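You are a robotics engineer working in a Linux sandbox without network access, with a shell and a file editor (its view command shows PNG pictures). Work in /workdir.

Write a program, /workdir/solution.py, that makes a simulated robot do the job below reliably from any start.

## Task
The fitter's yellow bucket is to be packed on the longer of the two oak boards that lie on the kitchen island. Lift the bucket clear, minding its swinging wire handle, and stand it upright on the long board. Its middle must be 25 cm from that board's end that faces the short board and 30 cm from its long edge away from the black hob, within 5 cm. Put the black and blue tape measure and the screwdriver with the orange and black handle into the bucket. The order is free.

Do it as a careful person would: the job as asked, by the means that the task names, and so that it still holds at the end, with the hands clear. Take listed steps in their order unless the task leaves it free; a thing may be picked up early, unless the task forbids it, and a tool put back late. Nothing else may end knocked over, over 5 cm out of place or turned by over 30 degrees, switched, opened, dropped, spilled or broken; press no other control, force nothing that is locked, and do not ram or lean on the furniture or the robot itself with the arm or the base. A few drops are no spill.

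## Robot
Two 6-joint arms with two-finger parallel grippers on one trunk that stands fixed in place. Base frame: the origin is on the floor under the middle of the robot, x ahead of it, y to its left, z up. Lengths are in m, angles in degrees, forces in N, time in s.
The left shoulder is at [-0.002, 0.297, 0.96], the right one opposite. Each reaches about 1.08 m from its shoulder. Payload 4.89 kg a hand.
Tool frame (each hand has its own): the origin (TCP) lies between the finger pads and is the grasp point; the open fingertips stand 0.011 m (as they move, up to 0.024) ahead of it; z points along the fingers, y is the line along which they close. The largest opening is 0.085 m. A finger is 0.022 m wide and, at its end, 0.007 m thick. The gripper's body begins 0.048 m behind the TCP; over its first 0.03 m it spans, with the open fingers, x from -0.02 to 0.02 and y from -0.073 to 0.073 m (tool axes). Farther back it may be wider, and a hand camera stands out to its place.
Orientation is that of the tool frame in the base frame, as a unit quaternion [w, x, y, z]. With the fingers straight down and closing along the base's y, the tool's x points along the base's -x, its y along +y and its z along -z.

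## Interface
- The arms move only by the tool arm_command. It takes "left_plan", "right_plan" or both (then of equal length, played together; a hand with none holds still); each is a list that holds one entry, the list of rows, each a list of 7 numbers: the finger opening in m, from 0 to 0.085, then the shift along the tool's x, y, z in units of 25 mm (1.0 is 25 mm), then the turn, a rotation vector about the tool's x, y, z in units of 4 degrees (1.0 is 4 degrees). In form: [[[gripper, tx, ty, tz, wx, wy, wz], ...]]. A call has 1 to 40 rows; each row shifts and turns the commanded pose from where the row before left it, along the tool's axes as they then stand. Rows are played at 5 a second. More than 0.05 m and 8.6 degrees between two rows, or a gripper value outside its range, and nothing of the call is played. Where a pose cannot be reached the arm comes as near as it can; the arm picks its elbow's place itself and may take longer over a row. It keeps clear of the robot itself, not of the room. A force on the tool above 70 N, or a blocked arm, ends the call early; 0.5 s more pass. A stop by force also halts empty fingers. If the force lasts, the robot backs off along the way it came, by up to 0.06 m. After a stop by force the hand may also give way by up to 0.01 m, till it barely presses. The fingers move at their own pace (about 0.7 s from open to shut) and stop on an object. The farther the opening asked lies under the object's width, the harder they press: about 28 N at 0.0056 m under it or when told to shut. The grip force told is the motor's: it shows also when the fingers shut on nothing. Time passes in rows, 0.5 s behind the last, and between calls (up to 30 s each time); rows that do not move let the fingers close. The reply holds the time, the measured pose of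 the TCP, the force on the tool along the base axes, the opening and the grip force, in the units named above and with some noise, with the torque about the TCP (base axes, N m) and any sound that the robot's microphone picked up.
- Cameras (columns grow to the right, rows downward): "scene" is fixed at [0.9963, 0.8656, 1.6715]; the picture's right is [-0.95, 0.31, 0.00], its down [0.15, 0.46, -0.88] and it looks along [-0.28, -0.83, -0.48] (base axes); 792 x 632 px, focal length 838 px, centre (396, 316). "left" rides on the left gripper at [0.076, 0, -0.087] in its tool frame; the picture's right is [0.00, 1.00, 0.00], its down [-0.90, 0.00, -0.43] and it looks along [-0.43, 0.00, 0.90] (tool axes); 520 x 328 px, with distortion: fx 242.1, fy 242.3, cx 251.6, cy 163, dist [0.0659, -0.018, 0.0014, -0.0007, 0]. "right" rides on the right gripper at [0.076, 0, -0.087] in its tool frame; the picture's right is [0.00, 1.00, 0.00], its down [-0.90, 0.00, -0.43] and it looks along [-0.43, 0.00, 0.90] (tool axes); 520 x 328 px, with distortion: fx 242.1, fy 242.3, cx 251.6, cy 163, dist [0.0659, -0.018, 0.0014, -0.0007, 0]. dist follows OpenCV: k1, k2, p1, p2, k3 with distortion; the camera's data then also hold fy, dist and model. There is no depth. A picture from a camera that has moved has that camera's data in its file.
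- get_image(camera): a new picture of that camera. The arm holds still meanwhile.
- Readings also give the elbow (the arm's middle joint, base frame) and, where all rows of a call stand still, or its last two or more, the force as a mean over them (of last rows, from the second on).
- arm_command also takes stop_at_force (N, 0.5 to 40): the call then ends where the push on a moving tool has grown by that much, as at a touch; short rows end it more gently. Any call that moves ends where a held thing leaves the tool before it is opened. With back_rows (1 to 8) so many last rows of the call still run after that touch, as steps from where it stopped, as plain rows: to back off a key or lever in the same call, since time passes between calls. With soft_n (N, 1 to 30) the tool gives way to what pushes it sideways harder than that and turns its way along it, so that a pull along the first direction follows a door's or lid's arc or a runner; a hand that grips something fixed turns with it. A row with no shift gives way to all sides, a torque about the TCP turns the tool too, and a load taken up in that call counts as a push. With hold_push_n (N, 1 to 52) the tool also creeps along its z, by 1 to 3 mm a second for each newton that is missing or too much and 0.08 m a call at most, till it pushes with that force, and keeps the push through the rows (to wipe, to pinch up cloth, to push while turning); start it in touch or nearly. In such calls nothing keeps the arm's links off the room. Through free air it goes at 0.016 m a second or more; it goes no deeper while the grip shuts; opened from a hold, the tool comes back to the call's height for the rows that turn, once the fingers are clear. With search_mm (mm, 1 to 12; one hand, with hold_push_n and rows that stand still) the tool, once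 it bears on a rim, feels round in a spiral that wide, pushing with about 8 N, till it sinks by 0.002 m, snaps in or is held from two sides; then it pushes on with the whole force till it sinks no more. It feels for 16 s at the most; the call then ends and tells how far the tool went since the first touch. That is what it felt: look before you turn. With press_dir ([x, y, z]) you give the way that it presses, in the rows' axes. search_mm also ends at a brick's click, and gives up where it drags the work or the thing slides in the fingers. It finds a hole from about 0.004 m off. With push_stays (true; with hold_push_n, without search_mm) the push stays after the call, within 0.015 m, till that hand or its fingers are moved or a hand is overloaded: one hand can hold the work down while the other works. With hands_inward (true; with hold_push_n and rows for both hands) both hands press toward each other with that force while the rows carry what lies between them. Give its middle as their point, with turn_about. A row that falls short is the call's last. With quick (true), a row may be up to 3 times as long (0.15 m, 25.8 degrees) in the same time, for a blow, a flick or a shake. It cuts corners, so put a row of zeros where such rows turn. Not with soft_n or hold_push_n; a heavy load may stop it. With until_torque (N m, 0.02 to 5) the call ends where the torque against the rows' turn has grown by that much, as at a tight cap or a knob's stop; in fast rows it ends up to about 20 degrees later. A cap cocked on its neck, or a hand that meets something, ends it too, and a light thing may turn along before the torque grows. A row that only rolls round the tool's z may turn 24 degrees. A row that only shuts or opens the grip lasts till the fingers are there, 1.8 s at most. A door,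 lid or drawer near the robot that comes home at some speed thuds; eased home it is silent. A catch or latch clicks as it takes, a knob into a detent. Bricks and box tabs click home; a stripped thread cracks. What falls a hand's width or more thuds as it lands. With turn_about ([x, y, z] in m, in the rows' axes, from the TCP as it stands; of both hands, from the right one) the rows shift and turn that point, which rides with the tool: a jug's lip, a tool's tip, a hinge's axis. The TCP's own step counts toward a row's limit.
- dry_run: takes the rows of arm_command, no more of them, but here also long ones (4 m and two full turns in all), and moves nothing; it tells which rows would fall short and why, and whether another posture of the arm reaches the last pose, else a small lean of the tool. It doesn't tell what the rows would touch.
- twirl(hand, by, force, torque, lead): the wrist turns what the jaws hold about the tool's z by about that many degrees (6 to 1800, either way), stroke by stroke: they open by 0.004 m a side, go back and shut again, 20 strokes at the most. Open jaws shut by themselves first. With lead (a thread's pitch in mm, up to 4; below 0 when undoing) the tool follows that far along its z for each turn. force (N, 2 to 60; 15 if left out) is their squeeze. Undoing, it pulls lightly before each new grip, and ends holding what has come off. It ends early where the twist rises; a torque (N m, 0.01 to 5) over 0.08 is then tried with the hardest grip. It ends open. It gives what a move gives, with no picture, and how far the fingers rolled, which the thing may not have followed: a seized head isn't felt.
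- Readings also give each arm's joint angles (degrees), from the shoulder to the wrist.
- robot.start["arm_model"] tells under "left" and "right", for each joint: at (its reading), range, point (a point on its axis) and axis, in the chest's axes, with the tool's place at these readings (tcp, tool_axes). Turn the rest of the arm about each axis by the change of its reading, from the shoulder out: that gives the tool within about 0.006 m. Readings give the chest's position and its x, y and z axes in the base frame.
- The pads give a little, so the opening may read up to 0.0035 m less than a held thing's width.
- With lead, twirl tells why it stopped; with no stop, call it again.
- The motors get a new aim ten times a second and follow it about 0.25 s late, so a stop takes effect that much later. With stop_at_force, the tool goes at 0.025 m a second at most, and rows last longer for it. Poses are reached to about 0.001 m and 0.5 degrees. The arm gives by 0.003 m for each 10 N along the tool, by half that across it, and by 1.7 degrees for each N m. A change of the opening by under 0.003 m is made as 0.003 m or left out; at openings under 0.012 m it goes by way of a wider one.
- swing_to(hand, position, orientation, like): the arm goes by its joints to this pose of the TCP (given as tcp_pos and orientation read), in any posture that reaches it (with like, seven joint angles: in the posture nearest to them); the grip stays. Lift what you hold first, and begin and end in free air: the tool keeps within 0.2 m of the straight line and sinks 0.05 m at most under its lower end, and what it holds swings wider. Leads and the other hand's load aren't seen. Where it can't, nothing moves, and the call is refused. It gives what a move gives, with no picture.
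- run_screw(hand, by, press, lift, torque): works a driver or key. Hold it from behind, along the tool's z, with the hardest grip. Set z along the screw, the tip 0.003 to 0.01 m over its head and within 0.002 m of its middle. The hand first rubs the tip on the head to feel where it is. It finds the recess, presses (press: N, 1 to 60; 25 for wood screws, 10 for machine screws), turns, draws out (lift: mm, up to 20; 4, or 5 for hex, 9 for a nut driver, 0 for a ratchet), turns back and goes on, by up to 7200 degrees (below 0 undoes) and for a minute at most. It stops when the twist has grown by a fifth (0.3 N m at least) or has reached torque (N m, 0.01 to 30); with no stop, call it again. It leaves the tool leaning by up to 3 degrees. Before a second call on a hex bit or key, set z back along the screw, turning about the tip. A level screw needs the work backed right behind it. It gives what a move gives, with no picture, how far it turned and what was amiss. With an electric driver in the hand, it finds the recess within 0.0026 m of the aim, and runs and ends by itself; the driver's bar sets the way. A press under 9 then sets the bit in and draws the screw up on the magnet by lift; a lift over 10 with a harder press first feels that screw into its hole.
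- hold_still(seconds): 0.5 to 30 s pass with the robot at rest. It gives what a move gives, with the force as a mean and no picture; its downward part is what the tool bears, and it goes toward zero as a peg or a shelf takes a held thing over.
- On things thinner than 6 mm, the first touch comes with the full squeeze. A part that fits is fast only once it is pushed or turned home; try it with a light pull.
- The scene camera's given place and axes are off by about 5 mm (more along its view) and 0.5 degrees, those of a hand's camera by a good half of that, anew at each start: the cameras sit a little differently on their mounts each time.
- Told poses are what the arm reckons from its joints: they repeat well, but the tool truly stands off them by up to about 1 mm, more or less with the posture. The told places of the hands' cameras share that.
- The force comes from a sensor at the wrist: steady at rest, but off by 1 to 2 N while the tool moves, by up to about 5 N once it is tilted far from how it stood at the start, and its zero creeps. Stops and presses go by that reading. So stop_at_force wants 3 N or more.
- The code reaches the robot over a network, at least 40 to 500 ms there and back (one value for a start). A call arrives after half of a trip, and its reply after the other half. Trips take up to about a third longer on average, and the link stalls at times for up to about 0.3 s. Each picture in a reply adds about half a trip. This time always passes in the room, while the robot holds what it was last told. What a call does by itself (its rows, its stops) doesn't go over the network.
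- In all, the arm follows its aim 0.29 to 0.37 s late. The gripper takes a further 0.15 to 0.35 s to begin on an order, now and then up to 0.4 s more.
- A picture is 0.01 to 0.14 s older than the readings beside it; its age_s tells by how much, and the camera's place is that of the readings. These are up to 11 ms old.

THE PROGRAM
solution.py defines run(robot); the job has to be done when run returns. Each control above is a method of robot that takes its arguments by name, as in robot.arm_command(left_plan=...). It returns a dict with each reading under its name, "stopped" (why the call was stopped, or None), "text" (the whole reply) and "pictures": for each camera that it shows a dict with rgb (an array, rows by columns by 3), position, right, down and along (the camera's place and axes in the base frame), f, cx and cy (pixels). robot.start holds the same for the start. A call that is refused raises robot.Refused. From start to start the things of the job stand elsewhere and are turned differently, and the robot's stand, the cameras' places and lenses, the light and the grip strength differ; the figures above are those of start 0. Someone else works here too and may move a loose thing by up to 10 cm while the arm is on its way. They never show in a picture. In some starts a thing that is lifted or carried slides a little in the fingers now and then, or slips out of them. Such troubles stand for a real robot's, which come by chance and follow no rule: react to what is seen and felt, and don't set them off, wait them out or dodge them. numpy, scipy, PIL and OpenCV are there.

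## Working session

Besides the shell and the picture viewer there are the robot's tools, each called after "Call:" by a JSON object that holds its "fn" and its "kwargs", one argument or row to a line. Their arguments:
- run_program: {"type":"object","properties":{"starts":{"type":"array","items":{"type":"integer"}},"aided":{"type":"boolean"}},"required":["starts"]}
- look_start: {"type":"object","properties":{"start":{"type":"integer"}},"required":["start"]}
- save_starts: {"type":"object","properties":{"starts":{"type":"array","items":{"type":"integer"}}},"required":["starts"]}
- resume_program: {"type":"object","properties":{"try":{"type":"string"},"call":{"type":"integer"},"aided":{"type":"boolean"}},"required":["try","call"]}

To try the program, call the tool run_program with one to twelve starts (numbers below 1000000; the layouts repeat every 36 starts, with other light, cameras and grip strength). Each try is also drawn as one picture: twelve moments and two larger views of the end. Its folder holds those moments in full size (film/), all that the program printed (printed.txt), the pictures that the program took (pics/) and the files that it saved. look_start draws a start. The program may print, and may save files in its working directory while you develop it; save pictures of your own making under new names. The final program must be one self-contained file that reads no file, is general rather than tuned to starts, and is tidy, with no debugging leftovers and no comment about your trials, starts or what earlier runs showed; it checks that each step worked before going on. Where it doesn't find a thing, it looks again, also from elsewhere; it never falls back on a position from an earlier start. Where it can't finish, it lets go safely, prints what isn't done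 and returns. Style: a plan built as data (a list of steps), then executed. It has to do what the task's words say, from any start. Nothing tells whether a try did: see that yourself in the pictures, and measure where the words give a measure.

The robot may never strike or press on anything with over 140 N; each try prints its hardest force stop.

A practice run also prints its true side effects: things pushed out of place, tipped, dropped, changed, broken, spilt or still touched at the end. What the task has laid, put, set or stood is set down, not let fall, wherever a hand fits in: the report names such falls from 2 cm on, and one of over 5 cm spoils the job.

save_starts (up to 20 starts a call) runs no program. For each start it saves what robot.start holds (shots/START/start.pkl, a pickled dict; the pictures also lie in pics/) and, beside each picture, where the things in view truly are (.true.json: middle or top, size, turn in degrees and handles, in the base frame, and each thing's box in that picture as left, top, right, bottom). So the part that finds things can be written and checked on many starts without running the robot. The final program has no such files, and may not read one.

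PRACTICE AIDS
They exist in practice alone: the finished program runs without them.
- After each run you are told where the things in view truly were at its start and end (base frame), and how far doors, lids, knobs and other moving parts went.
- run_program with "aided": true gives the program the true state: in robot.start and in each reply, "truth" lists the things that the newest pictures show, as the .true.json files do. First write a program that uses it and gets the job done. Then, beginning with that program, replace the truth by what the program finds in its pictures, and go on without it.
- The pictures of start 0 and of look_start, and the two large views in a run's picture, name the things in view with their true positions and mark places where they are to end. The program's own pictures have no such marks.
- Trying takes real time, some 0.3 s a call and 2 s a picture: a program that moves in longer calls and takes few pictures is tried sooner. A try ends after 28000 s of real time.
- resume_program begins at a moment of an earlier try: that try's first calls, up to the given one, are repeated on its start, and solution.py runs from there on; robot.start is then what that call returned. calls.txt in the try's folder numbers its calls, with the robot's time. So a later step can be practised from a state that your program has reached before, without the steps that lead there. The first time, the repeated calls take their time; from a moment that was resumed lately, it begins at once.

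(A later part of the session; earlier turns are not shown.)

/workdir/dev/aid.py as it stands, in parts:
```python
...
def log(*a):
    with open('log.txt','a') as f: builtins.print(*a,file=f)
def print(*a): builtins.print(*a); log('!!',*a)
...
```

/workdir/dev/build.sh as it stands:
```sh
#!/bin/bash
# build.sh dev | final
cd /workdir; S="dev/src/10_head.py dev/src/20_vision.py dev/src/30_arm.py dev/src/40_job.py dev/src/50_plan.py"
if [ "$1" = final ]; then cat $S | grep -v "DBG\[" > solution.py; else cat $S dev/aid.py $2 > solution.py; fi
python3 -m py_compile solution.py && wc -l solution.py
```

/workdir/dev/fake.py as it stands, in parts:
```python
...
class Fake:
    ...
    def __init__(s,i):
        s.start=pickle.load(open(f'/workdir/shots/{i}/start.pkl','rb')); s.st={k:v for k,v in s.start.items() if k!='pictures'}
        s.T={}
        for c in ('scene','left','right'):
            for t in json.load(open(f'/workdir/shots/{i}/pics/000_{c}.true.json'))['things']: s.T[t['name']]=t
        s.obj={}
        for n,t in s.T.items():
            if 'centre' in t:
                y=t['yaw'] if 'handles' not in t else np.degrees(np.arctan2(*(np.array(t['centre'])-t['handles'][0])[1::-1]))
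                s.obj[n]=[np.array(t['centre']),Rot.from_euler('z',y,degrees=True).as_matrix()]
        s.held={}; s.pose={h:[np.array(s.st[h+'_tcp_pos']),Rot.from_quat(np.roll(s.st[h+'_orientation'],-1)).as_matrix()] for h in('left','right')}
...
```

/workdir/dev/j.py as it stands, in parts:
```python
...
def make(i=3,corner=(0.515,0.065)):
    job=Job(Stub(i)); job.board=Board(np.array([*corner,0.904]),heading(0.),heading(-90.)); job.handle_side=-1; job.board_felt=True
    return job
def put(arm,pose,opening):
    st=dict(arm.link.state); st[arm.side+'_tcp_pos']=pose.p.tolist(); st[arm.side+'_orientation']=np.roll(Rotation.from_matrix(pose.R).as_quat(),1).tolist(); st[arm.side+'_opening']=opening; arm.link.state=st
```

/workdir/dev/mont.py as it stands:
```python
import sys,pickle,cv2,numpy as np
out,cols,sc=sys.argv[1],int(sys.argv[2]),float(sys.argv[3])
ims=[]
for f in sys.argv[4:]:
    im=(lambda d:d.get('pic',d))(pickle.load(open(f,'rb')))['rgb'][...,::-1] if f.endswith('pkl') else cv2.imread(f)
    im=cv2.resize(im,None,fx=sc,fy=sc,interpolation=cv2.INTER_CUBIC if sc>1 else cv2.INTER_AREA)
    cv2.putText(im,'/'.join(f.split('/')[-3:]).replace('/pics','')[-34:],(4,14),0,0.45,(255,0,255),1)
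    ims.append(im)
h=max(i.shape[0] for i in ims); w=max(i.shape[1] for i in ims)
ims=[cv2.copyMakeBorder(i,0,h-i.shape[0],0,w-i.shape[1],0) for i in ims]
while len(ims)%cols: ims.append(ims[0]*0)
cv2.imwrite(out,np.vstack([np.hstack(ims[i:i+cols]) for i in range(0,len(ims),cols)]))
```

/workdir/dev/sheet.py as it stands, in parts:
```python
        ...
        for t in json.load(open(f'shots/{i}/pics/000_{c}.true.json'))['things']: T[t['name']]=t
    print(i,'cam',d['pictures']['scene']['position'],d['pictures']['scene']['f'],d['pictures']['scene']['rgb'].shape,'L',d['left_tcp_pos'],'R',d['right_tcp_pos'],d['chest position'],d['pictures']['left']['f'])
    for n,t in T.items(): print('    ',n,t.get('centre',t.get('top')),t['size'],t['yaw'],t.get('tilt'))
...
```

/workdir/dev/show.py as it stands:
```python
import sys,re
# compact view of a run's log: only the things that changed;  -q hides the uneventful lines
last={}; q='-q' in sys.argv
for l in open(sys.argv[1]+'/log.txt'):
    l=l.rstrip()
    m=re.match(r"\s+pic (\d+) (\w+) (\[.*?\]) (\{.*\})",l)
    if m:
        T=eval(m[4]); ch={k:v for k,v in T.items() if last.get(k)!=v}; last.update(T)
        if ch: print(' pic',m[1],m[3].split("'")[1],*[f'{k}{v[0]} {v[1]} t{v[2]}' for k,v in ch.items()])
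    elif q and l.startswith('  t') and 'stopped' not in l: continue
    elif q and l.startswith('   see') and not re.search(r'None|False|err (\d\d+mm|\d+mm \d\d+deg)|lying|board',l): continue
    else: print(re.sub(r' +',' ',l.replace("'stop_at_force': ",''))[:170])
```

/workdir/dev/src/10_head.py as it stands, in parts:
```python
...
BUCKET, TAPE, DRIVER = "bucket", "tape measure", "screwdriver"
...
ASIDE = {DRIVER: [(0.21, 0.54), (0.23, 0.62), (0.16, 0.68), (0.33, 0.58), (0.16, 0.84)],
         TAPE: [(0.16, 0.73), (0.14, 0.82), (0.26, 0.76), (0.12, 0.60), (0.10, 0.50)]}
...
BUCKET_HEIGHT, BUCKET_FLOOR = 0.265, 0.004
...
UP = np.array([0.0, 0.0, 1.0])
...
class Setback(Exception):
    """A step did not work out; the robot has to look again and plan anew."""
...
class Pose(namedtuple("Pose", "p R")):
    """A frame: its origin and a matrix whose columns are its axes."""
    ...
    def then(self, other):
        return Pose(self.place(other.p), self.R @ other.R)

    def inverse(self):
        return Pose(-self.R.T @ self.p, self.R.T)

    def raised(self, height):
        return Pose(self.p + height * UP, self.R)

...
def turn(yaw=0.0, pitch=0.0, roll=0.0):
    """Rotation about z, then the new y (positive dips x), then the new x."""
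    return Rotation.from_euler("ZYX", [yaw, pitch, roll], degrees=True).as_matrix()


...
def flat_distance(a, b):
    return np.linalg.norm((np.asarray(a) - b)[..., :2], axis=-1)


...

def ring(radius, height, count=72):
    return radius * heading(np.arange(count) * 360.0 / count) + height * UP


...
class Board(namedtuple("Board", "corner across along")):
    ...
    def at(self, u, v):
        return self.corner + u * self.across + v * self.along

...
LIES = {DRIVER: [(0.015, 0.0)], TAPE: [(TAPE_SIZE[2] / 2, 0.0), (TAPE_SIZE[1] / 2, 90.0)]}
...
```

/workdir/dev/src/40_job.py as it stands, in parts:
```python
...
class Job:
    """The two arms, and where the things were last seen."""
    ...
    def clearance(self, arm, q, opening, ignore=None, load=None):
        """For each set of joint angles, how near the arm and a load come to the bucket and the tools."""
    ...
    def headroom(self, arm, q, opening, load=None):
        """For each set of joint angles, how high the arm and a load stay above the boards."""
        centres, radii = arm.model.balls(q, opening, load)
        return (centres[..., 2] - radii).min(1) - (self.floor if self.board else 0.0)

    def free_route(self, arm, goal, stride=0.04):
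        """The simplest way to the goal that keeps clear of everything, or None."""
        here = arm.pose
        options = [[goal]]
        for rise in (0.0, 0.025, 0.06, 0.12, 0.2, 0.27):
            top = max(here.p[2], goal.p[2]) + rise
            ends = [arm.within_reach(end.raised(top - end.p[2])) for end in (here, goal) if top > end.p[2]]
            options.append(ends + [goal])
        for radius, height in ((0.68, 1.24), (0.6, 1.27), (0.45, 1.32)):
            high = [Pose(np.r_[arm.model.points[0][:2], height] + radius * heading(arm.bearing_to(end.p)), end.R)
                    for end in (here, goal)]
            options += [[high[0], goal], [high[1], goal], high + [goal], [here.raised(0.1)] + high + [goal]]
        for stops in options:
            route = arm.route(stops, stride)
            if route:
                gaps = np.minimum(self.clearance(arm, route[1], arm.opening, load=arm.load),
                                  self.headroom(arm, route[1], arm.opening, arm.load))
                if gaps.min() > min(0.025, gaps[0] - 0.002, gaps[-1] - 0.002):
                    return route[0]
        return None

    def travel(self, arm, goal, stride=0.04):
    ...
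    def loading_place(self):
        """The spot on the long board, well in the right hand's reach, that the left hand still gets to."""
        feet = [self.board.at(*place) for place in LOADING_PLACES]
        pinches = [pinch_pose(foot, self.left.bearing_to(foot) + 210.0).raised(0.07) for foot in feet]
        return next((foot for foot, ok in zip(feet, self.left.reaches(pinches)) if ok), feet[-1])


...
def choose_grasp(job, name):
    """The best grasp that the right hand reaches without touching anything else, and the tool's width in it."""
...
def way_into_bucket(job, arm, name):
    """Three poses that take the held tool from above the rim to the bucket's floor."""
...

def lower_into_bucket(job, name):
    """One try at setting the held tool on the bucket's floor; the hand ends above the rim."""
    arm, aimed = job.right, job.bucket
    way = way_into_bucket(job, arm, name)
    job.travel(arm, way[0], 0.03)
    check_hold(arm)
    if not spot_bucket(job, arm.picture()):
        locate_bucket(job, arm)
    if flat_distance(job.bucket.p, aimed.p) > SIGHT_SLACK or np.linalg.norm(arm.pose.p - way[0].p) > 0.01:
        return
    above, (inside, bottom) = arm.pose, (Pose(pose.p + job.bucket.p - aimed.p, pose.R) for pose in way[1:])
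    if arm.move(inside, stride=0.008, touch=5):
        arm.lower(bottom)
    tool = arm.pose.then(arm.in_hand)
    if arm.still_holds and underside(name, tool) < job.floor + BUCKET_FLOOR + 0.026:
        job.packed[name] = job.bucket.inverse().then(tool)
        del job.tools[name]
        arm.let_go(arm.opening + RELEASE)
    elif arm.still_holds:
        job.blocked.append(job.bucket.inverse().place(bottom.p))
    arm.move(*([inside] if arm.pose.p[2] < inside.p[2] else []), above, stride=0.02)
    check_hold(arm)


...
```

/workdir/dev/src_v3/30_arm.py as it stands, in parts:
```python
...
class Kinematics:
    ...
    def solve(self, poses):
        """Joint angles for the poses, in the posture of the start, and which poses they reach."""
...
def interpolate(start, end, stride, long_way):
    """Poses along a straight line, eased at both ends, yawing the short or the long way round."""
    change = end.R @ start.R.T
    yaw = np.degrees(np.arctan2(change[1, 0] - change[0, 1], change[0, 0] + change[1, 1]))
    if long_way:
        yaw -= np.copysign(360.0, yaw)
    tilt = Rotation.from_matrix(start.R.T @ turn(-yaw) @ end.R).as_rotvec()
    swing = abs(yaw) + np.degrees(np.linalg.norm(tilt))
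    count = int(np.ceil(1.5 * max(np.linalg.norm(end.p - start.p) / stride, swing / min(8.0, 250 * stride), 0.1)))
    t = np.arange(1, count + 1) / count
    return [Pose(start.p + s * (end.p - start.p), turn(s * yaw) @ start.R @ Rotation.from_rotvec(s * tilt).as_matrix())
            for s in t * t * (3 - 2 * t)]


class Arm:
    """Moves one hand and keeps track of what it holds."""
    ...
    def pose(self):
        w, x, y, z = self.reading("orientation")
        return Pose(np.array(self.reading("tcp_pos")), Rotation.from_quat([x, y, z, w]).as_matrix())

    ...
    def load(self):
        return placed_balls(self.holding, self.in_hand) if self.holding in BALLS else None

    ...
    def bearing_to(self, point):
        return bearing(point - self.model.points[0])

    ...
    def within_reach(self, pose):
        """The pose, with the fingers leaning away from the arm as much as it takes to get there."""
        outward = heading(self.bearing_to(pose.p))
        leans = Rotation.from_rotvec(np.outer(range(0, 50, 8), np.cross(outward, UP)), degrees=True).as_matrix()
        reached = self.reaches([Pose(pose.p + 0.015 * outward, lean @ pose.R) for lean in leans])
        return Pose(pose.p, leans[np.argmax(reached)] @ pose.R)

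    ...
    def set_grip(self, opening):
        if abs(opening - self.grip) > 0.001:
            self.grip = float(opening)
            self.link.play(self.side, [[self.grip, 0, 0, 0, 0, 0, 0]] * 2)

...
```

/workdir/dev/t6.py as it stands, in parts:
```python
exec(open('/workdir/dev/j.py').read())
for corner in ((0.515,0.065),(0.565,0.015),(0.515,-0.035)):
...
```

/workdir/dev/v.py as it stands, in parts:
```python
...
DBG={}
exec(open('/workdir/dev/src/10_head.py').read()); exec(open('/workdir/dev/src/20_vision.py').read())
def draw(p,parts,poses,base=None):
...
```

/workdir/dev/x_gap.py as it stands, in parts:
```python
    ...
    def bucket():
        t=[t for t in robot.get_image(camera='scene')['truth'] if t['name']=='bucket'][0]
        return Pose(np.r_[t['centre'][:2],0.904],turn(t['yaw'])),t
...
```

```bash
cd /workdir && python3 dev/show.py runs/020_start13 -q | cut -c1-150 | sed -n '/put the tape/,$p' | grep -v "^== f"
```

```text
== put the tape measure into the bucket 273.6
 WAY tape measure z 0.971 at 121 gap [0.01] under 0.003 up 1.2 [-39. 10. 5. 3. 11.] 213
 t 293.2 right [0.7257, -0.7642, 1.2175] F [-0.6, -0.1, -0.6] w 0.0 {} stopped in row 10 (right hand): the held thing left the tool; the commanded pos
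!! Could not put the tape measure into the bucket: the tape measure has slipped out of the right hand.
 pic 25 view tape m[0.825, -0.93, 0.938] 102.0 t101
 see 26 tape measure [ 0.83 -0.939 0.937] 101 err 11mm 1deg [0.98 0.98 0.92 0.96 0.28]
== put the tape measure into the bucket 311.4
 WAY tape measure z 0.97 at 121 gap [0.01] under 0.003 up 1.2 [-40. 10. 3. 3. 10.] 218
 t 332.5 right [0.8247, -0.9192, 1.2689] F [-2.4, 1.4, -1.7] w 0.0 {} stopped in row 13 (right hand): the held thing left the tool; the commanded pose
!! Could not put the tape measure into the bucket: the tape measure has slipped out of the right hand.
 pic 30 view tape m[0.984, -0.918, 0.92] 43.0 t90
 see 31 tape measure [ 0.985 -0.917 0.92 ] -137 lying err 2mm 0deg [1. 1. 1. 0.99 0.51]
== set the tape measure aside 353.8
 see 33 tape measure [ 0.986 -0.921 0.92 ] -137 lying err 3mm 0deg [1.08 1. 1. 0.98 0.42]
 see 34 tape measure [ 0.986 -0.922 0.92 ] -143 lying err 4mm 6deg [1.08 1. 0.76 1. 0.13]
 t 375.7 right [0.8293, -0.8345, 1.1008] F [-3.1, 2.0, -1.4] w 0.024 {} stopped in row 12 (right hand): the held thing left the tool; the commanded po
!! Could not set the tape measure aside: the tape measure has slipped out of the right hand.
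 pic 35 view tape m[0.901, -0.881, 0.92] -18.0 t90
 see 36 tape measure [ 0.902 -0.881 0.92 ] 159 lying err 1mm 3deg [1. 1. 1. 0.96 0.47]
== set the tape measure aside 395.8
 see 38 tape measure [ 0.902 -0.883 0.92 ] 161 lying err 2mm 1deg [1.08 1. 1. 0.97 0.36]
 see 39 tape measure [ 0.902 -0.885 0.92 ] 156 lying err 4mm 6deg [0.97 1. 0.64 0.97 0.19]
 t 417.3 right [0.8227, -0.8323, 0.9774] F [1.0, -0.4, -0.5] w 0.0067 {} stopped in row 11 (right hand): the held thing left the tool; the commanded p
!! Could not set the tape measure aside: the tape measure has slipped out of the right hand.
 pic 40 view tape m[0.859, -0.856, 0.92] 6.0 t90
 see 41 tape measure [ 0.859 -0.855 0.92 ] -175 lying err 1mm 1deg [1. 1. 1. 0.94 0.47]
== set the tape measure aside 437.6
 see 43 tape measure [ 0.858 -0.859 0.92 ] -174 lying err 3mm 0deg [1.08 1. 1. 0.97 0.46]
 see 44 tape measure [ 0.858 -0.859 0.92 ] -164 lying err 3mm 10deg [0.92 0.92 0.67 0.95 0.28]
 t 456.5 right [0.8576, -0.854, 0.9761] F [-3.1, 1.6, -0.8] w 0.056 {} stopped in row 6 (right hand): the held thing left the tool; the commanded pose
!! Could not set the tape measure aside: the tape measure has slipped out of the right hand.
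 pic 45 view tape m[0.858, -0.858, 0.92] 10.0 t90 cross [0.714, -0.223, 0.931] 26.0 t9
 see 46 tape measure [ 0.859 -0.857 0.92 ] -170 lying err 1mm 0deg [1.08 1. 1. 0.95 0.46]
== set the tape measure aside 477.2
 see 48 tape measure [ 0.858 -0.86 0.92 ] -169 lying err 2mm 1deg [1.08 1. 1. 0.97 0.46]
 see 49 tape measure [ 0.857 -0.861 0.92 ] -159 lying err 3mm 11deg [0.92 0.94 0.64 0.97 0.27]
 t 500.9 right [0.6576, -0.7472, 1.2387] F [-2.6, 1.5, -1.1] w 0.0 {} stopped in row 18 (right hand): the held thing left the tool; the commanded pose
!! Could not set the tape measure aside: the tape measure has slipped out of the right hand.
 pic 50 view tape m[0.666, -0.781, 0.92] 14.0 t90
 see 51 tape measure [ 0.667 -0.78 0.92 ] -168 lying err 2mm 2deg [1. 1. 1. 0.93 0.53]
== set the tape measure aside 518.8
 see 53 tape measure [ 0.666 -0.783 0.92 ] -166 lying err 2mm 0deg [1.08 1. 1. 0.98 0.44]
 see 54 tape measure [ 0.666 -0.784 0.92 ] -154 lying err 3mm 12deg [0.97 0.98 0.66 0.97 0.26]
 t 536.8 right [0.6651, -0.7792, 0.9769] F [-2.8, 2.8, -0.5] w 0.0616 {} stopped in row 6 (right hand): the held thing left the tool; the commanded po
!! Could not set the tape measure aside: the tape measure has slipped out of the right hand.
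 pic 55 view tape m[0.666, -0.784, 0.92] 19.0 t90
 see 56 tape measure [ 0.667 -0.782 0.92 ] -162 lying err 2mm 1deg [1.08 1. 1. 0.93 0.54]
== set the tape measure aside 556.3
 see 58 tape measure [ 0.666 -0.786 0.92 ] -160 lying err 2mm 1deg [1.08 1. 1. 0.98 0.45]
 see 59 tape measure [ 0.666 -0.787 0.92 ] -149 lying err 3mm 12deg [0.93 0.97 0.63 0.96 0.26]
 t 589.9 right [0.7229, -0.7537, 0.9455] F [-3.0, 4.6, -0.9] w 0.072 {4} stopped in row 9 (right hand): the force on the tool changed by as much as wa
 pic 60 lay_aside tape m[0.72, -0.76, 0.937] 152.0 t1 cross [0.714, -0.223, 0.93] 26.0 t9
== put the tape measure into the bucket 595.0
 WAY tape measure z 0.972 at 110 gap [0.009] under 0.003 up 1.2 [-41. 17. 14. 12. 6.] 194
 t 620.0 right [0.7127, -0.4675, 1.2734] F [-0.9, 0.0, -0.1] w 0.0 {} stopped in row 28 (right hand): the held thing left the tool; the commanded pose
!! Could not put the tape measure into the bucket: the tape measure has slipped out of the right hand.
 pic 63 view tape m[1.002, -0.483, 0.937] -179.0 t1 cross [0.714, -0.223, 0.93] 26.0 t10
== put the tape measure into the bucket 632.4
 WAY tape measure z 0.982 at 129 gap [0.011] under 0.012 up 0.8 [-30. 11. 14. 12. 10.] 47
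 pic 68 lower_into_bucket tape m[0.688, -0.186, 1.232] -12.0 t20
 HELD tape measure [ 4. -1. -16.] tilt 20 17
 t 678.2 right [0.6842, -0.185, 0.9885] F [-1.0, 0.8, -1.2] w 0.032 {4} stopped in row 9 (right hand): the force on the tool changed by as much as was
 pic 69 view tape m[0.682, -0.185, 0.941] -12.0 t1
== lift the bucket to its place 694.9
 t 718.2 right [0.7319, -0.2523, 1.1309] F [-1.5, 0.3, -2.5] w 0.0144 {10} stopped in row 18 (right hand): the force on the tool changed by as much as
 t 721.0 right [0.7324, -0.2532, 1.1307] F [-0.1, -0.1, -4.5] w 0.0144 {10} stopped in row 3 (right hand): the force on the tool changed by as much as
 pic 72 view bucket[0.861, -0.291, 1.036] 18.0 t0 tape m[0.836, -0.249, 0.941] -21.0 t1 cross [0.862, -0.292, 0.93] 17.0 t16
== look the job over 732.0
== draw the hands back 734.6
!! The packed bucket stands at its place.
```

```bash
cd /workdir && cat > dev/drops.py <<'EOF'
import sys,re,glob,numpy as np
for d in sys.argv[1:]:
    L=open(d+'/log.txt').read().split('\n'); T={}; pend=None; edge=None
    for l in L:
        m=re.match(r"\s+see board \[(.*?)\]",l)
        if m: edge=np.array(m[1].split(),float)
        m=re.match(r"\s+pic (\d+) (\w+) (\[.*?\]) (\{.*\})",l)
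        if m:
            t=eval(m[4])
            if pend and pend[0] in t:
                k,p,old=pend; n=t[k]; dv=np.array(n[0][:2])-p[:2]
                if p[2]>1.05: print(d[-10:],k[:4],'h %.2f'%(p[2]-0.96),'u %.2f v %.2f'%(p[0]-edge[0],edge[1]-p[1]),'yaw',old[1],'-> d',(dv*100).round().astype(int),'|d| %.0f'%(np.hypot(*dv)*100),'dir %.0f'%np.degrees(np.arctan2(dv[1],dv[0])),'tilt',n[2])
                pend=None
            T.update(t)
        m=re.match(r"\s+t [\d.]+ right (\[.*?\]).*left the tool",l)
        if m: P=np.array(eval(m[1]))
        m=re.match(r"!!.*: the (tape m|screwd).* has slipped",l)
        if m: k={'tape m':'tape m','screwd':'cross '}[m[1]]; pend=(k,P,T[k])
EOF
python3 dev/drops.py runs/019_* runs/020_* runs/012_* runs/011_* 2>&1 | sort -k2,2 -s
```

```text
019_start6 cros h 0.22 u 0.19 v 0.49 yaw 11.0 -> d [ 7 -4] |d| 8 dir -31 tilt 22
019_start7 cros h 0.11 u 0.17 v 0.58 yaw 45.0 -> d [2 4] |d| 4 dir 56 tilt 0
019_start7 cros h 0.16 u 0.15 v 0.57 yaw 37.0 -> d [3 3] |d| 4 dir 48 tilt 0
019_start7 cros h 0.15 u 0.13 v 0.58 yaw 39.0 -> d [0 7] |d| 7 dir 87 tilt 101
20_start15 cros h 0.23 u 0.17 v 0.58 yaw 49.0 -> d [2 4] |d| 4 dir 59 tilt 22
19_start11 tape h 0.20 u 0.17 v 0.73 yaw 159.0 -> d [3 1] |d| 3 dir 18 tilt 1
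19_start11 tape h 0.24 u 0.21 v 0.73 yaw 113.0 -> d [3 0] |d| 3 dir 4 tilt 1
19_start11 tape h 0.31 u 0.17 v 0.66 yaw -60.0 -> d [17  4] |d| 17 dir 12 tilt 90
19_start11 tape h 0.17 u 0.17 v 0.73 yaw 139.0 -> d [2 0] |d| 2 dir -7 tilt 1
19_start11 tape h 0.20 u 0.18 v 0.73 yaw -22.0 -> d [ 3 -2] |d| 4 dir -33 tilt 1
019_start6 tape h 0.29 u 0.17 v 0.73 yaw -29.0 -> d [26 -1] |d| 26 dir -3 tilt 1
019_start7 tape h 0.16 u 0.16 v 0.74 yaw -23.0 -> d [-4 -2] |d| 4 dir -150 tilt 90
019_start7 tape h 0.23 u 0.16 v 0.74 yaw -25.0 -> d [ 5 -2] |d| 5 dir -22 tilt 1
019_start7 tape h 0.26 u 0.20 v 0.75 yaw -3.0 -> d [ 5 -3] |d| 6 dir -33 tilt 1
20_start12 tape h 0.30 u 0.17 v 0.73 yaw -25.0 -> d [ 0 -6] |d| 6 dir -90 tilt 90
20_start12 tape h 0.14 u 0.17 v 0.73 yaw -45.0 -> d [ 1 -1] |d| 1 dir -62 tilt 1
20_start13 tape h 0.26 u 0.17 v 0.73 yaw -27.0 -> d [ 10 -17] |d| 19 dir -59 tilt 101
20_start13 tape h 0.31 u 0.26 v 0.89 yaw 102.0 -> d [16  0] |d| 16 dir 0 tilt 90
20_start13 tape h 0.14 u 0.27 v 0.80 yaw 43.0 -> d [ 7 -5] |d| 9 dir -33 tilt 90
20_start13 tape h 0.28 u 0.10 v 0.72 yaw 10.0 -> d [ 1 -3] |d| 3 dir -76 tilt 90
20_start13 tape h 0.31 u 0.15 v 0.44 yaw 152.0 -> d [29 -2] |d| 29 dir -3 tilt 1
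012_start2 tape h 0.26 u 0.12 v 0.71 yaw -21.0 -> d [ 3 -1] |d| 3 dir -28 tilt 1
012_start2 tape h 0.31 u 0.13 v 0.55 yaw -19.0 -> d [-1 -6] |d| 6 dir -95 tilt 1
012_start2 tape h 0.27 u 0.14 v 0.61 yaw 3.0 -> d [ 2 -2] |d| 2 dir -40 tilt 1
012_start2 tape h 0.24 u 0.16 v 0.62 yaw 24.0 -> d [-3  7] |d| 8 dir 115 tilt 90
```

View /workdir/runs/020_start13/film.png

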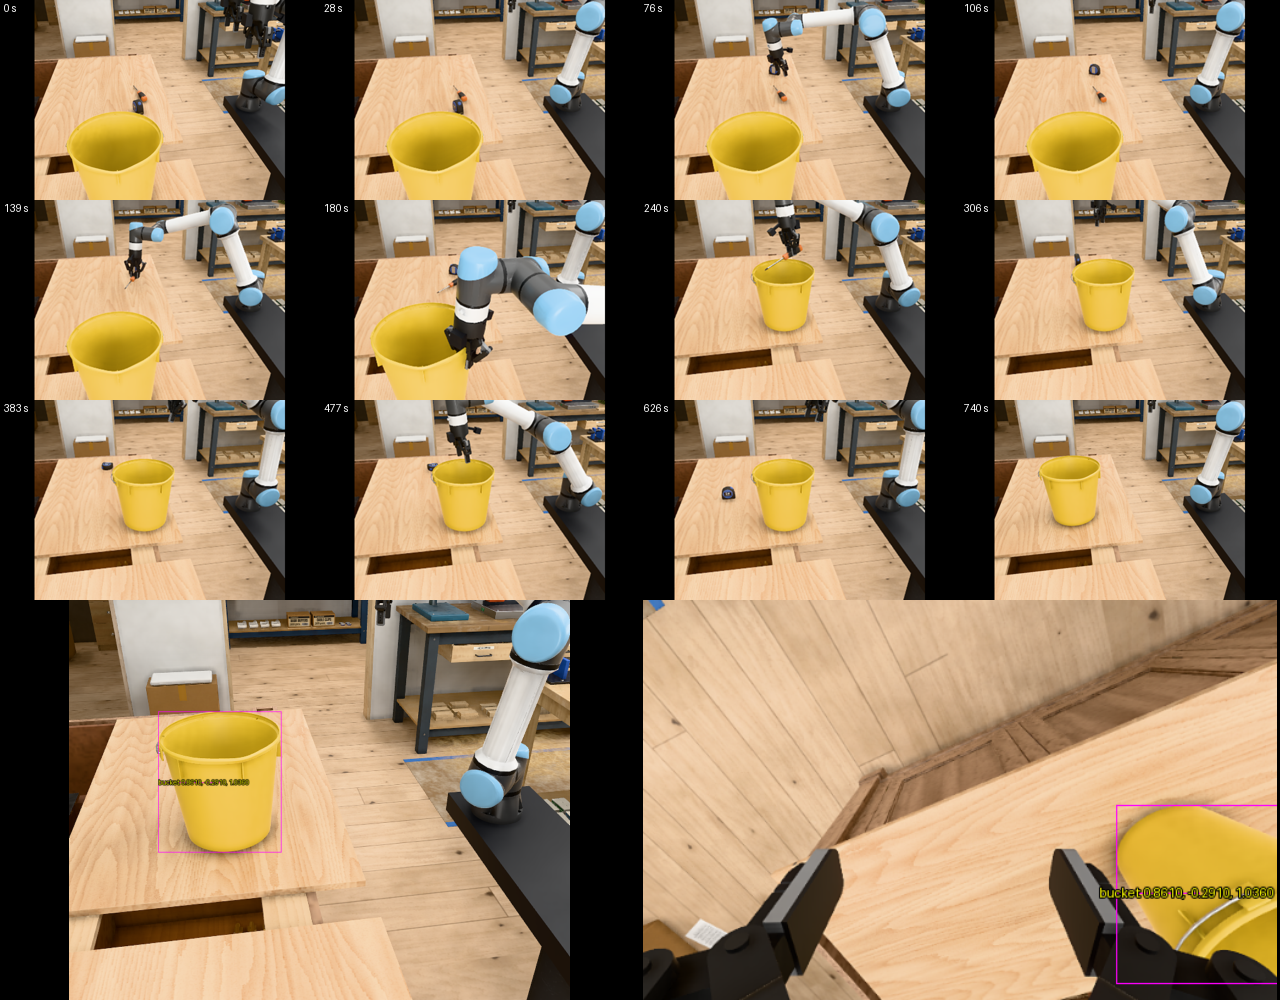

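```bash
cd /workdir && python3 - <<'EOF'
def sub(f,a,b):
    s=open(f).read(); assert s.count(a)==1,(f,a,s.count(a)); open(f,'w').write(s.replace(a,b))
H,A,J,P='dev/src/10_head.py','dev/src/30_arm.py','dev/src/40_job.py','dev/src/50_plan.py'
sub(H,'''def ring(radius''','''def yaw_between(R0, R1):
    change = R1 @ R0.T
    return np.degrees(np.arctan2(change[1, 0] - change[0, 1], change[0, 0] + change[1, 1]))


def ring(radius''')
sub(A,'''    change = end.R @ start.R.T
    yaw = np.degrees(np.arctan2(change[1, 0] - change[0, 1], change[0, 0] + change[1, 1]))
''','''    yaw = yaw_between(start.R, end.R)
''')
sub(J,'''    def free_route(self, arm, goal, stride=0.04):
''','''    def clear_way(self, arm, stops, stride):
        """The poses of the way through the stops, or None if it comes nearer to anything than it need."""
        route = arm.route(stops, stride)
        if route is None:
            return None
        gaps = np.minimum(self.clearance(arm, route[1], arm.opening, load=arm.load),
                          self.headroom(arm, route[1], arm.opening, arm.load))
        return route[0] if gaps.min() > min(0.025, gaps[0] - 0.002, gaps[-1] - 0.002) else None

    def free_route(self, arm, goal, stride=0.04):
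''')
sub(J,'''        for stops in options:
            route = arm.route(stops, stride)
            if route:
                gaps = np.minimum(self.clearance(arm, route[1], arm.opening, load=arm.load),
                                  self.headroom(arm, route[1], arm.opening, arm.load))
                if gaps.min() > min(0.025, gaps[0] - 0.002, gaps[-1] - 0.002):
                    return route[0]
        return None
''','''        return next(filter(None, (self.clear_way(arm, stops, stride) for stops in options)), None)
''')
sub(J,'''def lower_into_bucket(job, name):''','''def carry_beside_bucket(job, arm, axes):
    """Bring the held tool low to the bucket's side, ready turned, so that it is high up for a short way only."""
    here = arm.pose
    for distance in (0.28, 0.32, 0.36, 0.42):
        spot = job.bucket.p + distance * job.board.along + 0.02 * job.board.across
        yaw = yaw_between(here.R, axes) + arm.bearing_to(spot) - arm.bearing_to(job.bucket.p)
        beside = Pose(np.r_[spot[:2], here.p[2]], turn(yaw) @ here.R)
        q, reached = arm.model.solve([beside, arm.within_reach(beside.raised(0.15))])
        if (reached.all() and job.clearance(arm, q, arm.opening, load=arm.load).min() > 0.03
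                and job.clear_way(arm, [beside], 0.03)):
            job.travel(arm, beside, 0.03)
            return


def lower_into_bucket(job, name):''')
sub(J,'''    way = way_into_bucket(job, arm, name)
    job.travel''','''    way = way_into_bucket(job, arm, name)
    if arm.pose.p[2] < job.floor + BUCKET_HEIGHT:
        carry_beside_bucket(job, arm, way[0].R)
    job.travel''')
EOF
cat > dev/t7.py <<'EOF'
exec(open('/workdir/dev/j.py').read())
def travel(self,arm,goal,stride=0.04):
    poses=self.free_route(arm,goal,stride)
    if poses is None: raise Setback('no way')
    P=np.array([p.p for p in poses]); out.append(f"{len(P)} rows, {int((P[:,2]>1.08).sum())} high, u>={P[:,0].min()-self.board.corner[0]:.2f}, to {goal.p.round(2)}"); put(arm,goal,0.032)
Job.travel=travel
for corner in ((0.515,0.065),(0.565,0.015),(0.515,-0.035)):
 for name,place,yaw in ((DRIVER,ASIDE[DRIVER][0],42),(DRIVER,(0.35,0.6),10),(TAPE,ASIDE[TAPE][0],-22),(TAPE,(0.3,0.85),100),(TAPE,(0.42,0.5),0),(TAPE,(0.4,0.15),30)):
  job=make(3,corner); arm=job.right; out=[]
  job.bucket=Pose(job.loading_place(),turn(15))
  tool=Pose(job.board.at(*place)+LIES[name][0][0]*UP,turn(yaw)); job.tools={name:tool}
  g,w=choose_grasp(job,name)
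  if g is None: print(corner,name,place,'no grasp'); continue
  put(arm,g.raised(0.05),0.032); arm.holding=name; arm.in_hand=g.inverse().then(tool)
  if name==TAPE: job.packed={DRIVER:job.bucket.inverse().then(Pose(job.bucket.p+0.03*UP,turn(35,12)))}
  try:
    w=way_into_bucket(job,arm,name); carry_beside_bucket(job,arm,w[0].R); job.travel(arm,w[0],0.03)
    put(arm,g.raised(0.05),0.032); out.append('|old'); job.travel(arm,w[0],0.03); out[-1]=out[-1][:26]
  except Setback as e: out.append(str(e))
  print(corner[1],name[:4],place,*out)
EOF
time python3 dev/t7.py
```

```text
0.065 scre (0.21, 0.54) 8 rows, 0 high, u>=0.17, to [ 0.68 -0.46  0.98] 28 rows, 23 high, u>=0.11, to [ 0.63 -0.21  1.25] |old 30 rows, 25 high, u>=0.11,
0.065 scre (0.35, 0.6) 8 rows, 0 high, u>=0.17, to [ 0.68 -0.46  0.98] 28 rows, 23 high, u>=0.11, to [ 0.63 -0.21  1.25] |old 34 rows, 29 high, u>=0.11,
0.065 tape (0.16, 0.73) 11 rows, 0 high, u>=0.17, to [ 0.68 -0.46  1.01] 29 rows, 25 high, u>=0.12, to [ 0.64 -0.16  1.27] |old 39 rows, 35 high, u>=0.12,
0.065 tape (0.3, 0.85) 23 rows, 0 high, u>=0.17, to [ 0.68 -0.46  1.01] 29 rows, 25 high, u>=0.12, to [ 0.64 -0.16  1.27] |old 46 rows, 42 high, u>=0.12,
0.065 tape (0.42, 0.5) 21 rows, 0 high, u>=0.17, to [ 0.68 -0.5   1.01] 27 rows, 23 high, u>=0.17, to [ 0.69 -0.23  1.27] |old 36 rows, 32 high, u>=0.18,
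(0.515, 0.065) tape measure (0.4, 0.15) no grasp
0.015 scre (0.21, 0.54) 8 rows, 0 high, u>=0.17, to [ 0.74 -0.49  0.98] 28 rows, 23 high, u>=0.11, to [ 0.68 -0.23  1.25] |old 31 rows, 26 high, u>=0.11,
0.015 scre (0.35, 0.6) 9 rows, 0 high, u>=0.17, to [ 0.74 -0.49  0.98] 28 rows, 23 high, u>=0.11, to [ 0.68 -0.23  1.25] |old 35 rows, 30 high, u>=0.11,
0.015 tape (0.16, 0.73) 12 rows, 0 high, u>=0.17, to [ 0.74 -0.49  1.01] 30 rows, 26 high, u>=0.13, to [ 0.69 -0.18  1.27] |old 41 rows, 37 high, u>=0.13,
0.015 tape (0.3, 0.85) 23 rows, 0 high, u>=0.17, to [ 0.74 -0.49  1.01] 30 rows, 26 high, u>=0.13, to [ 0.69 -0.18  1.27] |old 48 rows, 44 high, u>=0.13,
0.015 tape (0.42, 0.5) 29 rows, 0 high, u>=0.17, to [ 0.74 -0.49  1.01] 31 rows, 27 high, u>=0.12, to [ 0.69 -0.17  1.27] |old 59 rows, 52 high, u>=0.09,
(0.565, 0.015) tape measure (0.4, 0.15) no grasp
-0.035 scre (0.21, 0.54) 10 rows, 0 high, u>=0.17, to [ 0.68 -0.54  0.98] 28 rows, 23 high, u>=0.11, to [ 0.62 -0.27  1.25] |old 32 rows, 27 high, u>=0.11,
-0.035 scre (0.35, 0.6) 9 rows, 0 high, u>=0.17, to [ 0.68 -0.54  0.98] 28 rows, 23 high, u>=0.11, to [ 0.62 -0.27  1.25] |old 35 rows, 30 high, u>=0.11,
-0.035 tape (0.16, 0.73) 12 rows, 0 high, u>=0.17, to [ 0.68 -0.54  1.01] 29 rows, 25 high, u>=0.13, to [ 0.64 -0.23  1.27] |old 40 rows, 36 high, u>=0.13,
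-0.035 tape (0.3, 0.85) 23 rows, 0 high, u>=0.17, to [ 0.68 -0.54  1.01] 29 rows, 25 high, u>=0.13, to [ 0.64 -0.23  1.27] |old 47 rows, 43 high, u>=0.13,
-0.035 tape (0.42, 0.5) 21 rows, 0 high, u>=0.17, to [ 0.68 -0.57  1.01] 27 rows, 23 high, u>=0.17, to [ 0.69 -0.3   1.27] |old 36 rows, 32 high, u>=0.18,
(0.515, -0.035) tape measure (0.4, 0.15) no grasp
real	0m12.403s
user	0m12.176s
sys	0m0.348s
```

```bash
cd /workdir && python3 - <<'EOF'
import pickle,json,glob
for i in (0,1,3,4,5,8,9,10,14,17):
    s=pickle.load(open(f'shots/{i}/start.pkl','rb')); print(i,s['right_tcp_pos'],s['left_tcp_pos'])
EOF
cat > dev/x_drop.py <<'EOF'

# ---- development only: forced drops, to practise the recoveries
SC={0:[(TAPE,0.185)],1:[(DRIVER,0.21)],3:[(TAPE,0.06)],4:[(DRIVER,0.08)],5:[(BUCKET,0.5),(BUCKET,None),(BUCKET,0.4)],8:[(TAPE,0.14)],9:[(DRIVER,0.16),(TAPE,0.17)]}
KEYS=KEYS_HERE
TODO=[]; JOB=[]
_run=run
def run(robot):
    k=min(KEYS,key=lambda i:np.linalg.norm(np.r_[robot.start['right_tcp_pos'],robot.start['left_tcp_pos']]-KEYS[i])); TODO.extend(SC[k]); log('SCENARIO',k,TODO)
    _run(robot)
_ji=Job.__init__
def _i(self,robot): _ji(self,robot); JOB.append(self)
Job.__init__=_i
_f2=Arm.follow
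def _g(self,poses,touch=None):
    if TODO and self.holding==TODO[0][0] and touch is None:
        name,d=TODO[0]; job=JOB[0]; cut=None
        if name==BUCKET:
            if flat_distance(poses[0].p,poses[-1].p)>0.05:
                if d is None: TODO.pop(0)
                else: cut=int(d*len(poses))
        else:
            near=[i for i,p in enumerate(poses) if p.p[2]>1.15 and flat_distance(p.then(self.in_hand).p,job.bucket.p)<d]
            if near: cut=near[0]
        if cut is not None:
            TODO.pop(0); _f2(self,poses[:cut+1]); self.set_grip(0.07 if name!=BUCKET else 0.05); log('FORCED DROP',name,self.pose.p.round(3)); self.set_grip(0.0); return False
    return _f2(self,poses,touch)
Arm.follow=_g
EOF
python3 - <<'EOF'
import pickle
K={i:list(map(float,(lambda s:s['right_tcp_pos']+s['left_tcp_pos'])(pickle.load(open(f'/workdir/shots/{i}/start.pkl','rb'))))) for i in (0,1,3,4,5,8,9)}
s=open('/workdir/dev/x_drop.py').read().replace('KEYS_HERE',repr(K)); open('/workdir/dev/x_drop.py','w').write(s)
EOF
dev/build.sh dev dev/x_drop.py
```

```text
0 [0.3311, -0.2024, 1.3604] [0.3708, 0.1147, 1.3599]
1 [0.359, -0.1469, 1.3904] [0.3347, 0.1961, 1.3604]
3 [0.3639, -0.1346, 1.3939] [0.3356, 0.1953, 1.4077]
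4 [0.3625, -0.1403, 1.3595] [0.3624, 0.1381, 1.4]
5 [0.3524, -0.1627, 1.36] [0.3583, 0.1496, 1.3598]
8 [0.3337, -0.198, 1.3876] [0.3726, 0.11, 1.3599]
9 [0.3631, -0.1359, 1.3594] [0.3511, 0.1648, 1.3596]
10 [0.3601, -0.146, 1.3597] [0.3548, 0.157, 1.3944]
14 [0.3458, -0.1766, 1.3598] [0.3642, 0.134, 1.3599]
17 [0.3782, -0.087, 1.4024] [0.3552, 0.1557, 1.3599]
1524 solution.py
```

Call:
{"fn": "run_program", "kwargs": {
  "starts": [0,1,3,4,5,8,9],
  "aided": true
}}

```text
start 0: the program ran to its end; ended at 347 s after 126 calls; force stops 0; side effects: bench tape measure was dropped, not set down; tape measure was let fall 30 cm into its place; picture: runs/021_start0/film.png
truly, at the start (base frame, m): bucket middle [0.8, 0.24, 1.036], turned 0.0 degrees; long oak board top [0.85, -0.566, 0.904], turned -90.0 degrees; tape measure middle [0.757, -0.282, 0.937], turned -43.0 degrees; cross screwdriver middle [0.621, -0.429, 0.919], turned 171.0 degrees
truly, at the end (base frame, m): bucket middle [0.665, -0.252, 1.036], turned 21.0 degrees; long oak board top [0.85, -0.566, 0.904], turned -90.0 degrees; tape measure middle [0.679, -0.462, 0.937], turned -177.0 degrees; bucket handle middle [0.713, -0.376, 1.142], turned to 93.0 degrees (shut 93.0, open -93.0)
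truly, parts that move: right island door turns from 0 (shut) to 100 (open) degrees: 0 at the start, 0 to 0 on the way, 0 at the end; bucket handle turns from 93 (shut) to -93 (open) degrees: 93 at the start, 93 to 93 on the way, 93 at the end
Could not put the tape measure into the bucket: the tape measure has slipped out of the right hand.
Could not put the tape measure into the bucket: the right hand has no free way.
Could not put the tape measure into the bucket: the right hand has no free way.
Could not put the tape measure into the bucket: the right hand has no free way.
Could not put the tape measure into the bucket: the right hand has no free way.
Could not put the tape measure into the bucket: the right hand has no free way.
Could not put the tape measure into the bucket: the right hand has no free way.
Could not put the tape measure into the bucket: the right hand has no free way.
Not done: the tape measure is not in the bucket; the bucket does not stand at its place on the long board.

start 1: the program ran to its end; ended at 477 s after 173 calls; force stops 0; side effects: none; picture: runs/021_start1/film.png
truly, at the start (base frame, m): bucket middle [0.85, 0.34, 1.036], turned 0.0 degrees; long oak board top [0.9, -0.466, 0.904], turned -90.0 degrees; tape measure middle [0.7, -0.12, 0.937], turned 161.0 degrees; cross screwdriver middle [0.716, -0.236, 0.919], turned -147.0 degrees
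truly, at the end (base frame, m): bucket middle [0.857, -0.196, 1.036], turned 14.0 degrees; long oak board top [0.9, -0.466, 0.904], turned -90.0 degrees
truly, parts that move: bucket handle turns from 93 (shut) to -93 (open) degrees: 93 at the start, 93 to 93 on the way, 93 at the end
Could not put the screwdriver into the bucket: the screwdriver has slipped out of the right hand.
The packed bucket stands at its place.

start 3: the program ran to its end; ended at 295 s after 113 calls; force stops 0; side effects: bench tape measure was dropped, not set down; tape measure was let fall 32 cm into its place; picture: runs/021_start3/film.png
truly, at the start (base frame, m): bucket middle [0.8, 0.34, 1.036], turned 0.0 degrees; long oak board top [0.85, -0.466, 0.904], turned -90.0 degrees; tape measure middle [0.763, -0.119, 0.937], turned 16.0 degrees; cross screwdriver middle [0.623, -0.188, 0.919], turned -94.0 degrees
truly, at the end (base frame, m): bucket middle [0.813, -0.192, 1.036], turned 24.0 degrees; long oak board top [0.85, -0.466, 0.904], turned -90.0 degrees
truly, parts that move: bucket handle turns from 93 (shut) to -93 (open) degrees: 93 at the start, 93 to 93 on the way, 93 at the end; middle island door turns from 0 (shut) to 100 (open) degrees: 0 at the start, 0 to 0 on the way, 0 at the end
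Could not put the tape measure into the bucket: the tape measure has slipped out of the right hand.
The packed bucket stands at its place.

start 4: the program ran to its end; ended at 320 s after 121 calls; force stops 0; side effects: bench screwdriver was dropped, not set down; cross screwdriver was let fall 30 cm into its place; picture: runs/021_start4/film.png
truly, at the start (base frame, m): bucket middle [0.85, 0.29, 1.036], turned 0.0 degrees; long oak board top [0.9, -0.516, 0.904], turned -90.0 degrees; tape measure middle [0.615, -0.035, 0.937], turned -127.0 degrees; cross screwdriver middle [0.721, -0.382, 0.919], turned 132.0 degrees
truly, at the end (base frame, m): bucket middle [0.716, -0.204, 1.036], turned 27.0 degrees; long oak board top [0.9, -0.516, 0.904], turned -90.0 degrees; tape measure middle [0.722, -0.71, 0.937], turned 156.0 degrees
truly, parts that move: bucket handle turns from 93 (shut) to -93 (open) degrees: 93 at the start, 93 to 93 on the way, 93 at the end; middle island door turns from 0 (shut) to 100 (open) degrees: 0 at the start, 0 to 0 on the way, 0 at the end
Could not put the screwdriver into the bucket: the screwdriver has slipped out of the right hand.
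Could not put the screwdriver into the bucket: the screwdriver lies where the hand cannot take it.
Could not put the screwdriver into the bucket: the screwdriver lies where the hand cannot take it.
Could not put the screwdriver into the bucket: the screwdriver lies where the hand cannot take it.
Could not put the screwdriver into the bucket: the screwdriver lies where the hand cannot take it.
Could not put the screwdriver into the bucket: the screwdriver lies where the hand cannot take it.
Could not put the screwdriver into the bucket: the screwdriver lies where the hand cannot take it.
Could not put the screwdriver into the bucket: the screwdriver lies where the hand cannot take it.
Not done: the tape measure is not in the bucket; the screwdriver is not in the bucket; the bucket does not stand at its place on the long board.

start 5: the program ran to its end; ended at 391 s after 153 calls; force stops 0; side effects: none; picture: runs/021_start5/film.png
truly, at the start (base frame, m): bucket middle [0.8, 0.24, 1.036], turned 0.0 degrees; long oak board top [0.85, -0.566, 0.904], turned -90.0 degrees; tape measure middle [0.564, -0.146, 0.937], turned -109.0 degrees; cross screwdriver middle [0.7, -0.426, 0.919], turned 13.0 degrees
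truly, at the end (base frame, m): bucket middle [0.814, -0.281, 1.036], turned 25.0 degrees; long oak board top [0.85, -0.566, 0.904], turned -90.0 degrees
truly, parts that move: right island door turns from 0 (shut) to 100 (open) degrees: 0 at the start, 0 to 0 on the way, 0 at the end; bucket handle turns from 93 (shut) to -93 (open) degrees: 93 at the start, 93 to 93 on the way, 93 at the end
Could not lift the bucket to the long board's near corner: the bucket was halted on its way.
Could not lift the bucket to its place: the bucket was halted on its way.
The packed bucket stands at its place.

start 8: the program ran to its end; ended at 404 s after 158 calls; force stops 0; side effects: bench tape measure was dropped, not set down; tape measure was let fall 29 cm into its place; picture: runs/021_start8/film.png
truly, at the start (base frame, m): bucket middle [0.8, 0.24, 1.036], turned 0.0 degrees; long oak board top [0.85, -0.566, 0.904], turned -90.0 degrees; tape measure middle [0.705, -0.146, 0.937], turned 52.0 degrees; cross screwdriver middle [0.655, -0.363, 0.919], turned -57.0 degrees
truly, at the end (base frame, m): bucket middle [0.819, -0.285, 1.036], turned 22.0 degrees; long oak board top [0.85, -0.566, 0.904], turned -90.0 degrees
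truly, parts that move: right island door turns from 0 (shut) to 100 (open) degrees: 0 at the start, 0 to 0 on the way, 0 at the end; bucket handle turns from 93 (shut) to -93 (open) degrees: 93 at the start, 93 to 93 on the way, 93 at the end
Could not put the tape measure into the bucket: the tape measure has slipped out of the right hand.
Could not look the job over: the job is not yet as asked.
The packed bucket stands at its place.

start 9: the program ran to its end; ended at 308 s after 119 calls; force stops 0; side effects: bench screwdriver was dropped, not set down; cross screwdriver was let fall 30 cm into its place; picture: runs/021_start9/film.png
truly, at the start (base frame, m): bucket middle [0.8, 0.29, 1.036], turned 0.0 degrees; long oak board top [0.85, -0.516, 0.904], turned -90.0 degrees; tape measure middle [0.695, -0.278, 0.937], turned 108.0 degrees; cross screwdriver middle [0.577, -0.22, 0.919], turned -109.0 degrees
truly, at the end (base frame, m): bucket middle [0.669, -0.228, 1.036], turned 20.0 degrees; long oak board top [0.85, -0.516, 0.904], turned -90.0 degrees; tape measure middle [0.677, -0.709, 0.937], turned -25.0 degrees; cross screwdriver middle [0.68, -0.449, 0.919], turned -18.0 degrees; bucket handle middle [0.715, -0.353, 1.142], turned to 93.0 degrees (shut 93.0, open -93.0)
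truly, parts that move: right island door turns from 0 (shut) to 100 (open) degrees: 0 at the start, 0 to 0 on the way, 0 at the end; bucket handle turns from 93 (shut) to -93 (open) degrees: 93 at the start, 93 to 93 on the way, 93 at the end; middle island door turns from 0 (shut) to 100 (open) degrees: 0 at the start, 0 to 0 on the way, 0 at the end
Could not put the screwdriver into the bucket: the screwdriver has slipped out of the right hand.
Could not put the screwdriver into the bucket: the right hand has no free way.
Could not put the screwdriver into the bucket: the right hand has no free way.
Could not put the screwdriver into the bucket: the right hand has no free way.
Could not put the screwdriver into the bucket: the right hand has no free way.
Could not put the screwdriver into the bucket: the right hand has no free way.
Could not put the screwdriver into the bucket: the right hand has no free way.
Could not put the screwdriver into the bucket: the right hand has no free way.
Not done: the tape measure is not in the bucket; the screwdriver is not in the bucket; the bucket does not stand at its place on the long board.
```

```bash
cd /workdir && sed -n '/FORCED/,$p' runs/021_start4/log.txt | cut -c1-230 | head -24; python3 dev/mont.py tmp.png 2 1.0 $(ls runs/021_start4/v0*.pkl | sed -n '20,23p')
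```

```text
FORCED DROP screwdriver [ 0.683 -0.278  1.252]
  t 190.7 right [0.683, -0.2782, 1.2524] F [-0.3, -0.7, 0.5] w 0.0 {} 
!! Could not put the screwdriver into the bucket: the screwdriver has slipped out of the right hand.
== free the hands 190.7
== find the bucket 190.7
  t 201.2 right [0.5789, -0.246, 1.3896] F [-0.1, -1.2, 0.4] w 0.0852 {} 
  pic 14 right ['view', 'locate_bucket', '<lambda>'] {'bucket': ([0.716, -0.204, 1.036], 27.0, 0, [0.904, 1.169]), 'tape m': ([0.722, -0.71, 0.937], 156.0, 1, [0.904, 0.971]), 'cross ': ([0.715, -0.21, 0.934], -2.0, 8, [0.904, 0.9
   see 14 bucket [ 0.712 -0.203  0.903] 26 -1 err 4mm 1deg
== find the tools 201.2
  pic 15 right ['view', 'looks', 'locate_tool'] {'bucket': ([0.716, -0.204, 1.036], 27.0, 0, [0.904, 1.169]), 'tape m': ([0.722, -0.71, 0.937], 156.0, 1, [0.904, 0.971]), 'cross ': ([0.715, -0.21, 0.934], -2.0, 8, [0.904, 0.963])}
   see 15 tape measure [ 0.721 -0.709  0.937] -23  err 1mm 1deg [1.08 1.   1.   1.   0.14]
  pic 16 right ['view', 'looks', 'locate_tool'] {'bucket': ([0.716, -0.204, 1.036], 27.0, 0, [0.904, 1.169]), 'tape m': ([0.722, -0.71, 0.937], 156.0, 1, [0.904, 0.971]), 'cross ': ([0.715, -0.21, 0.934], -2.0, 8, [0.904, 0.963])}
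   see 16 screwdriver [ 0.608 -0.201  0.918] 178  err 107mm 179deg [ 0.69  0.92  1.    1.08  2.51 -0.17]
== put the screwdriver into the bucket 211.3
!! Could not put the screwdriver into the bucket: the screwdriver lies where the hand cannot take it.
== free the hands 211.3
== find the bucket 211.3
  pic 17 right ['view', 'locate_bucket', '<lambda>'] {'bucket': ([0.716, -0.204, 1.036], 27.0, 0, [0.904, 1.169]), 'tape m': ([0.722, -0.71, 0.937], 156.0, 1, [0.904, 0.971]), 'cross ': ([0.715, -0.21, 0.934], -2.0, 8, [0.904, 0.9
   see 17 bucket [ 0.712 -0.203  0.903] 26 -1 err 4mm 1deg
== find the tools 214.4
  pic 18 right ['view', 'looks', 'locate_tool'] {'bucket': ([0.716, -0.204, 1.036], 27.0, 0, [0.904, 1.169]), 'tape m': ([0.722, -0.71, 0.937], 156.0, 1, [0.904, 0.971]), 'cross ': ([0.715, -0.21, 0.934], -2.0, 8, [0.904, 0.963])}
   see 18 tape measure [ 0.721 -0.709  0.937] -23  err 1mm 1deg [1.08 1.   1.   1.   0.17]
  pic 19 right ['view', 'looks', 'locate_tool'] {'bucket': ([0.716, -0.204, 1.036], 27.0, 0, [0.904, 1.169]), 'tape m': ([0.722, -0.71, 0.937], 156.0, 1, [0.904, 0.971]), 'cross ': ([0.715, -0.21, 0.934], -2.0, 8, [0.904, 0.963])}
   see 19 screwdriver None None   None
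```

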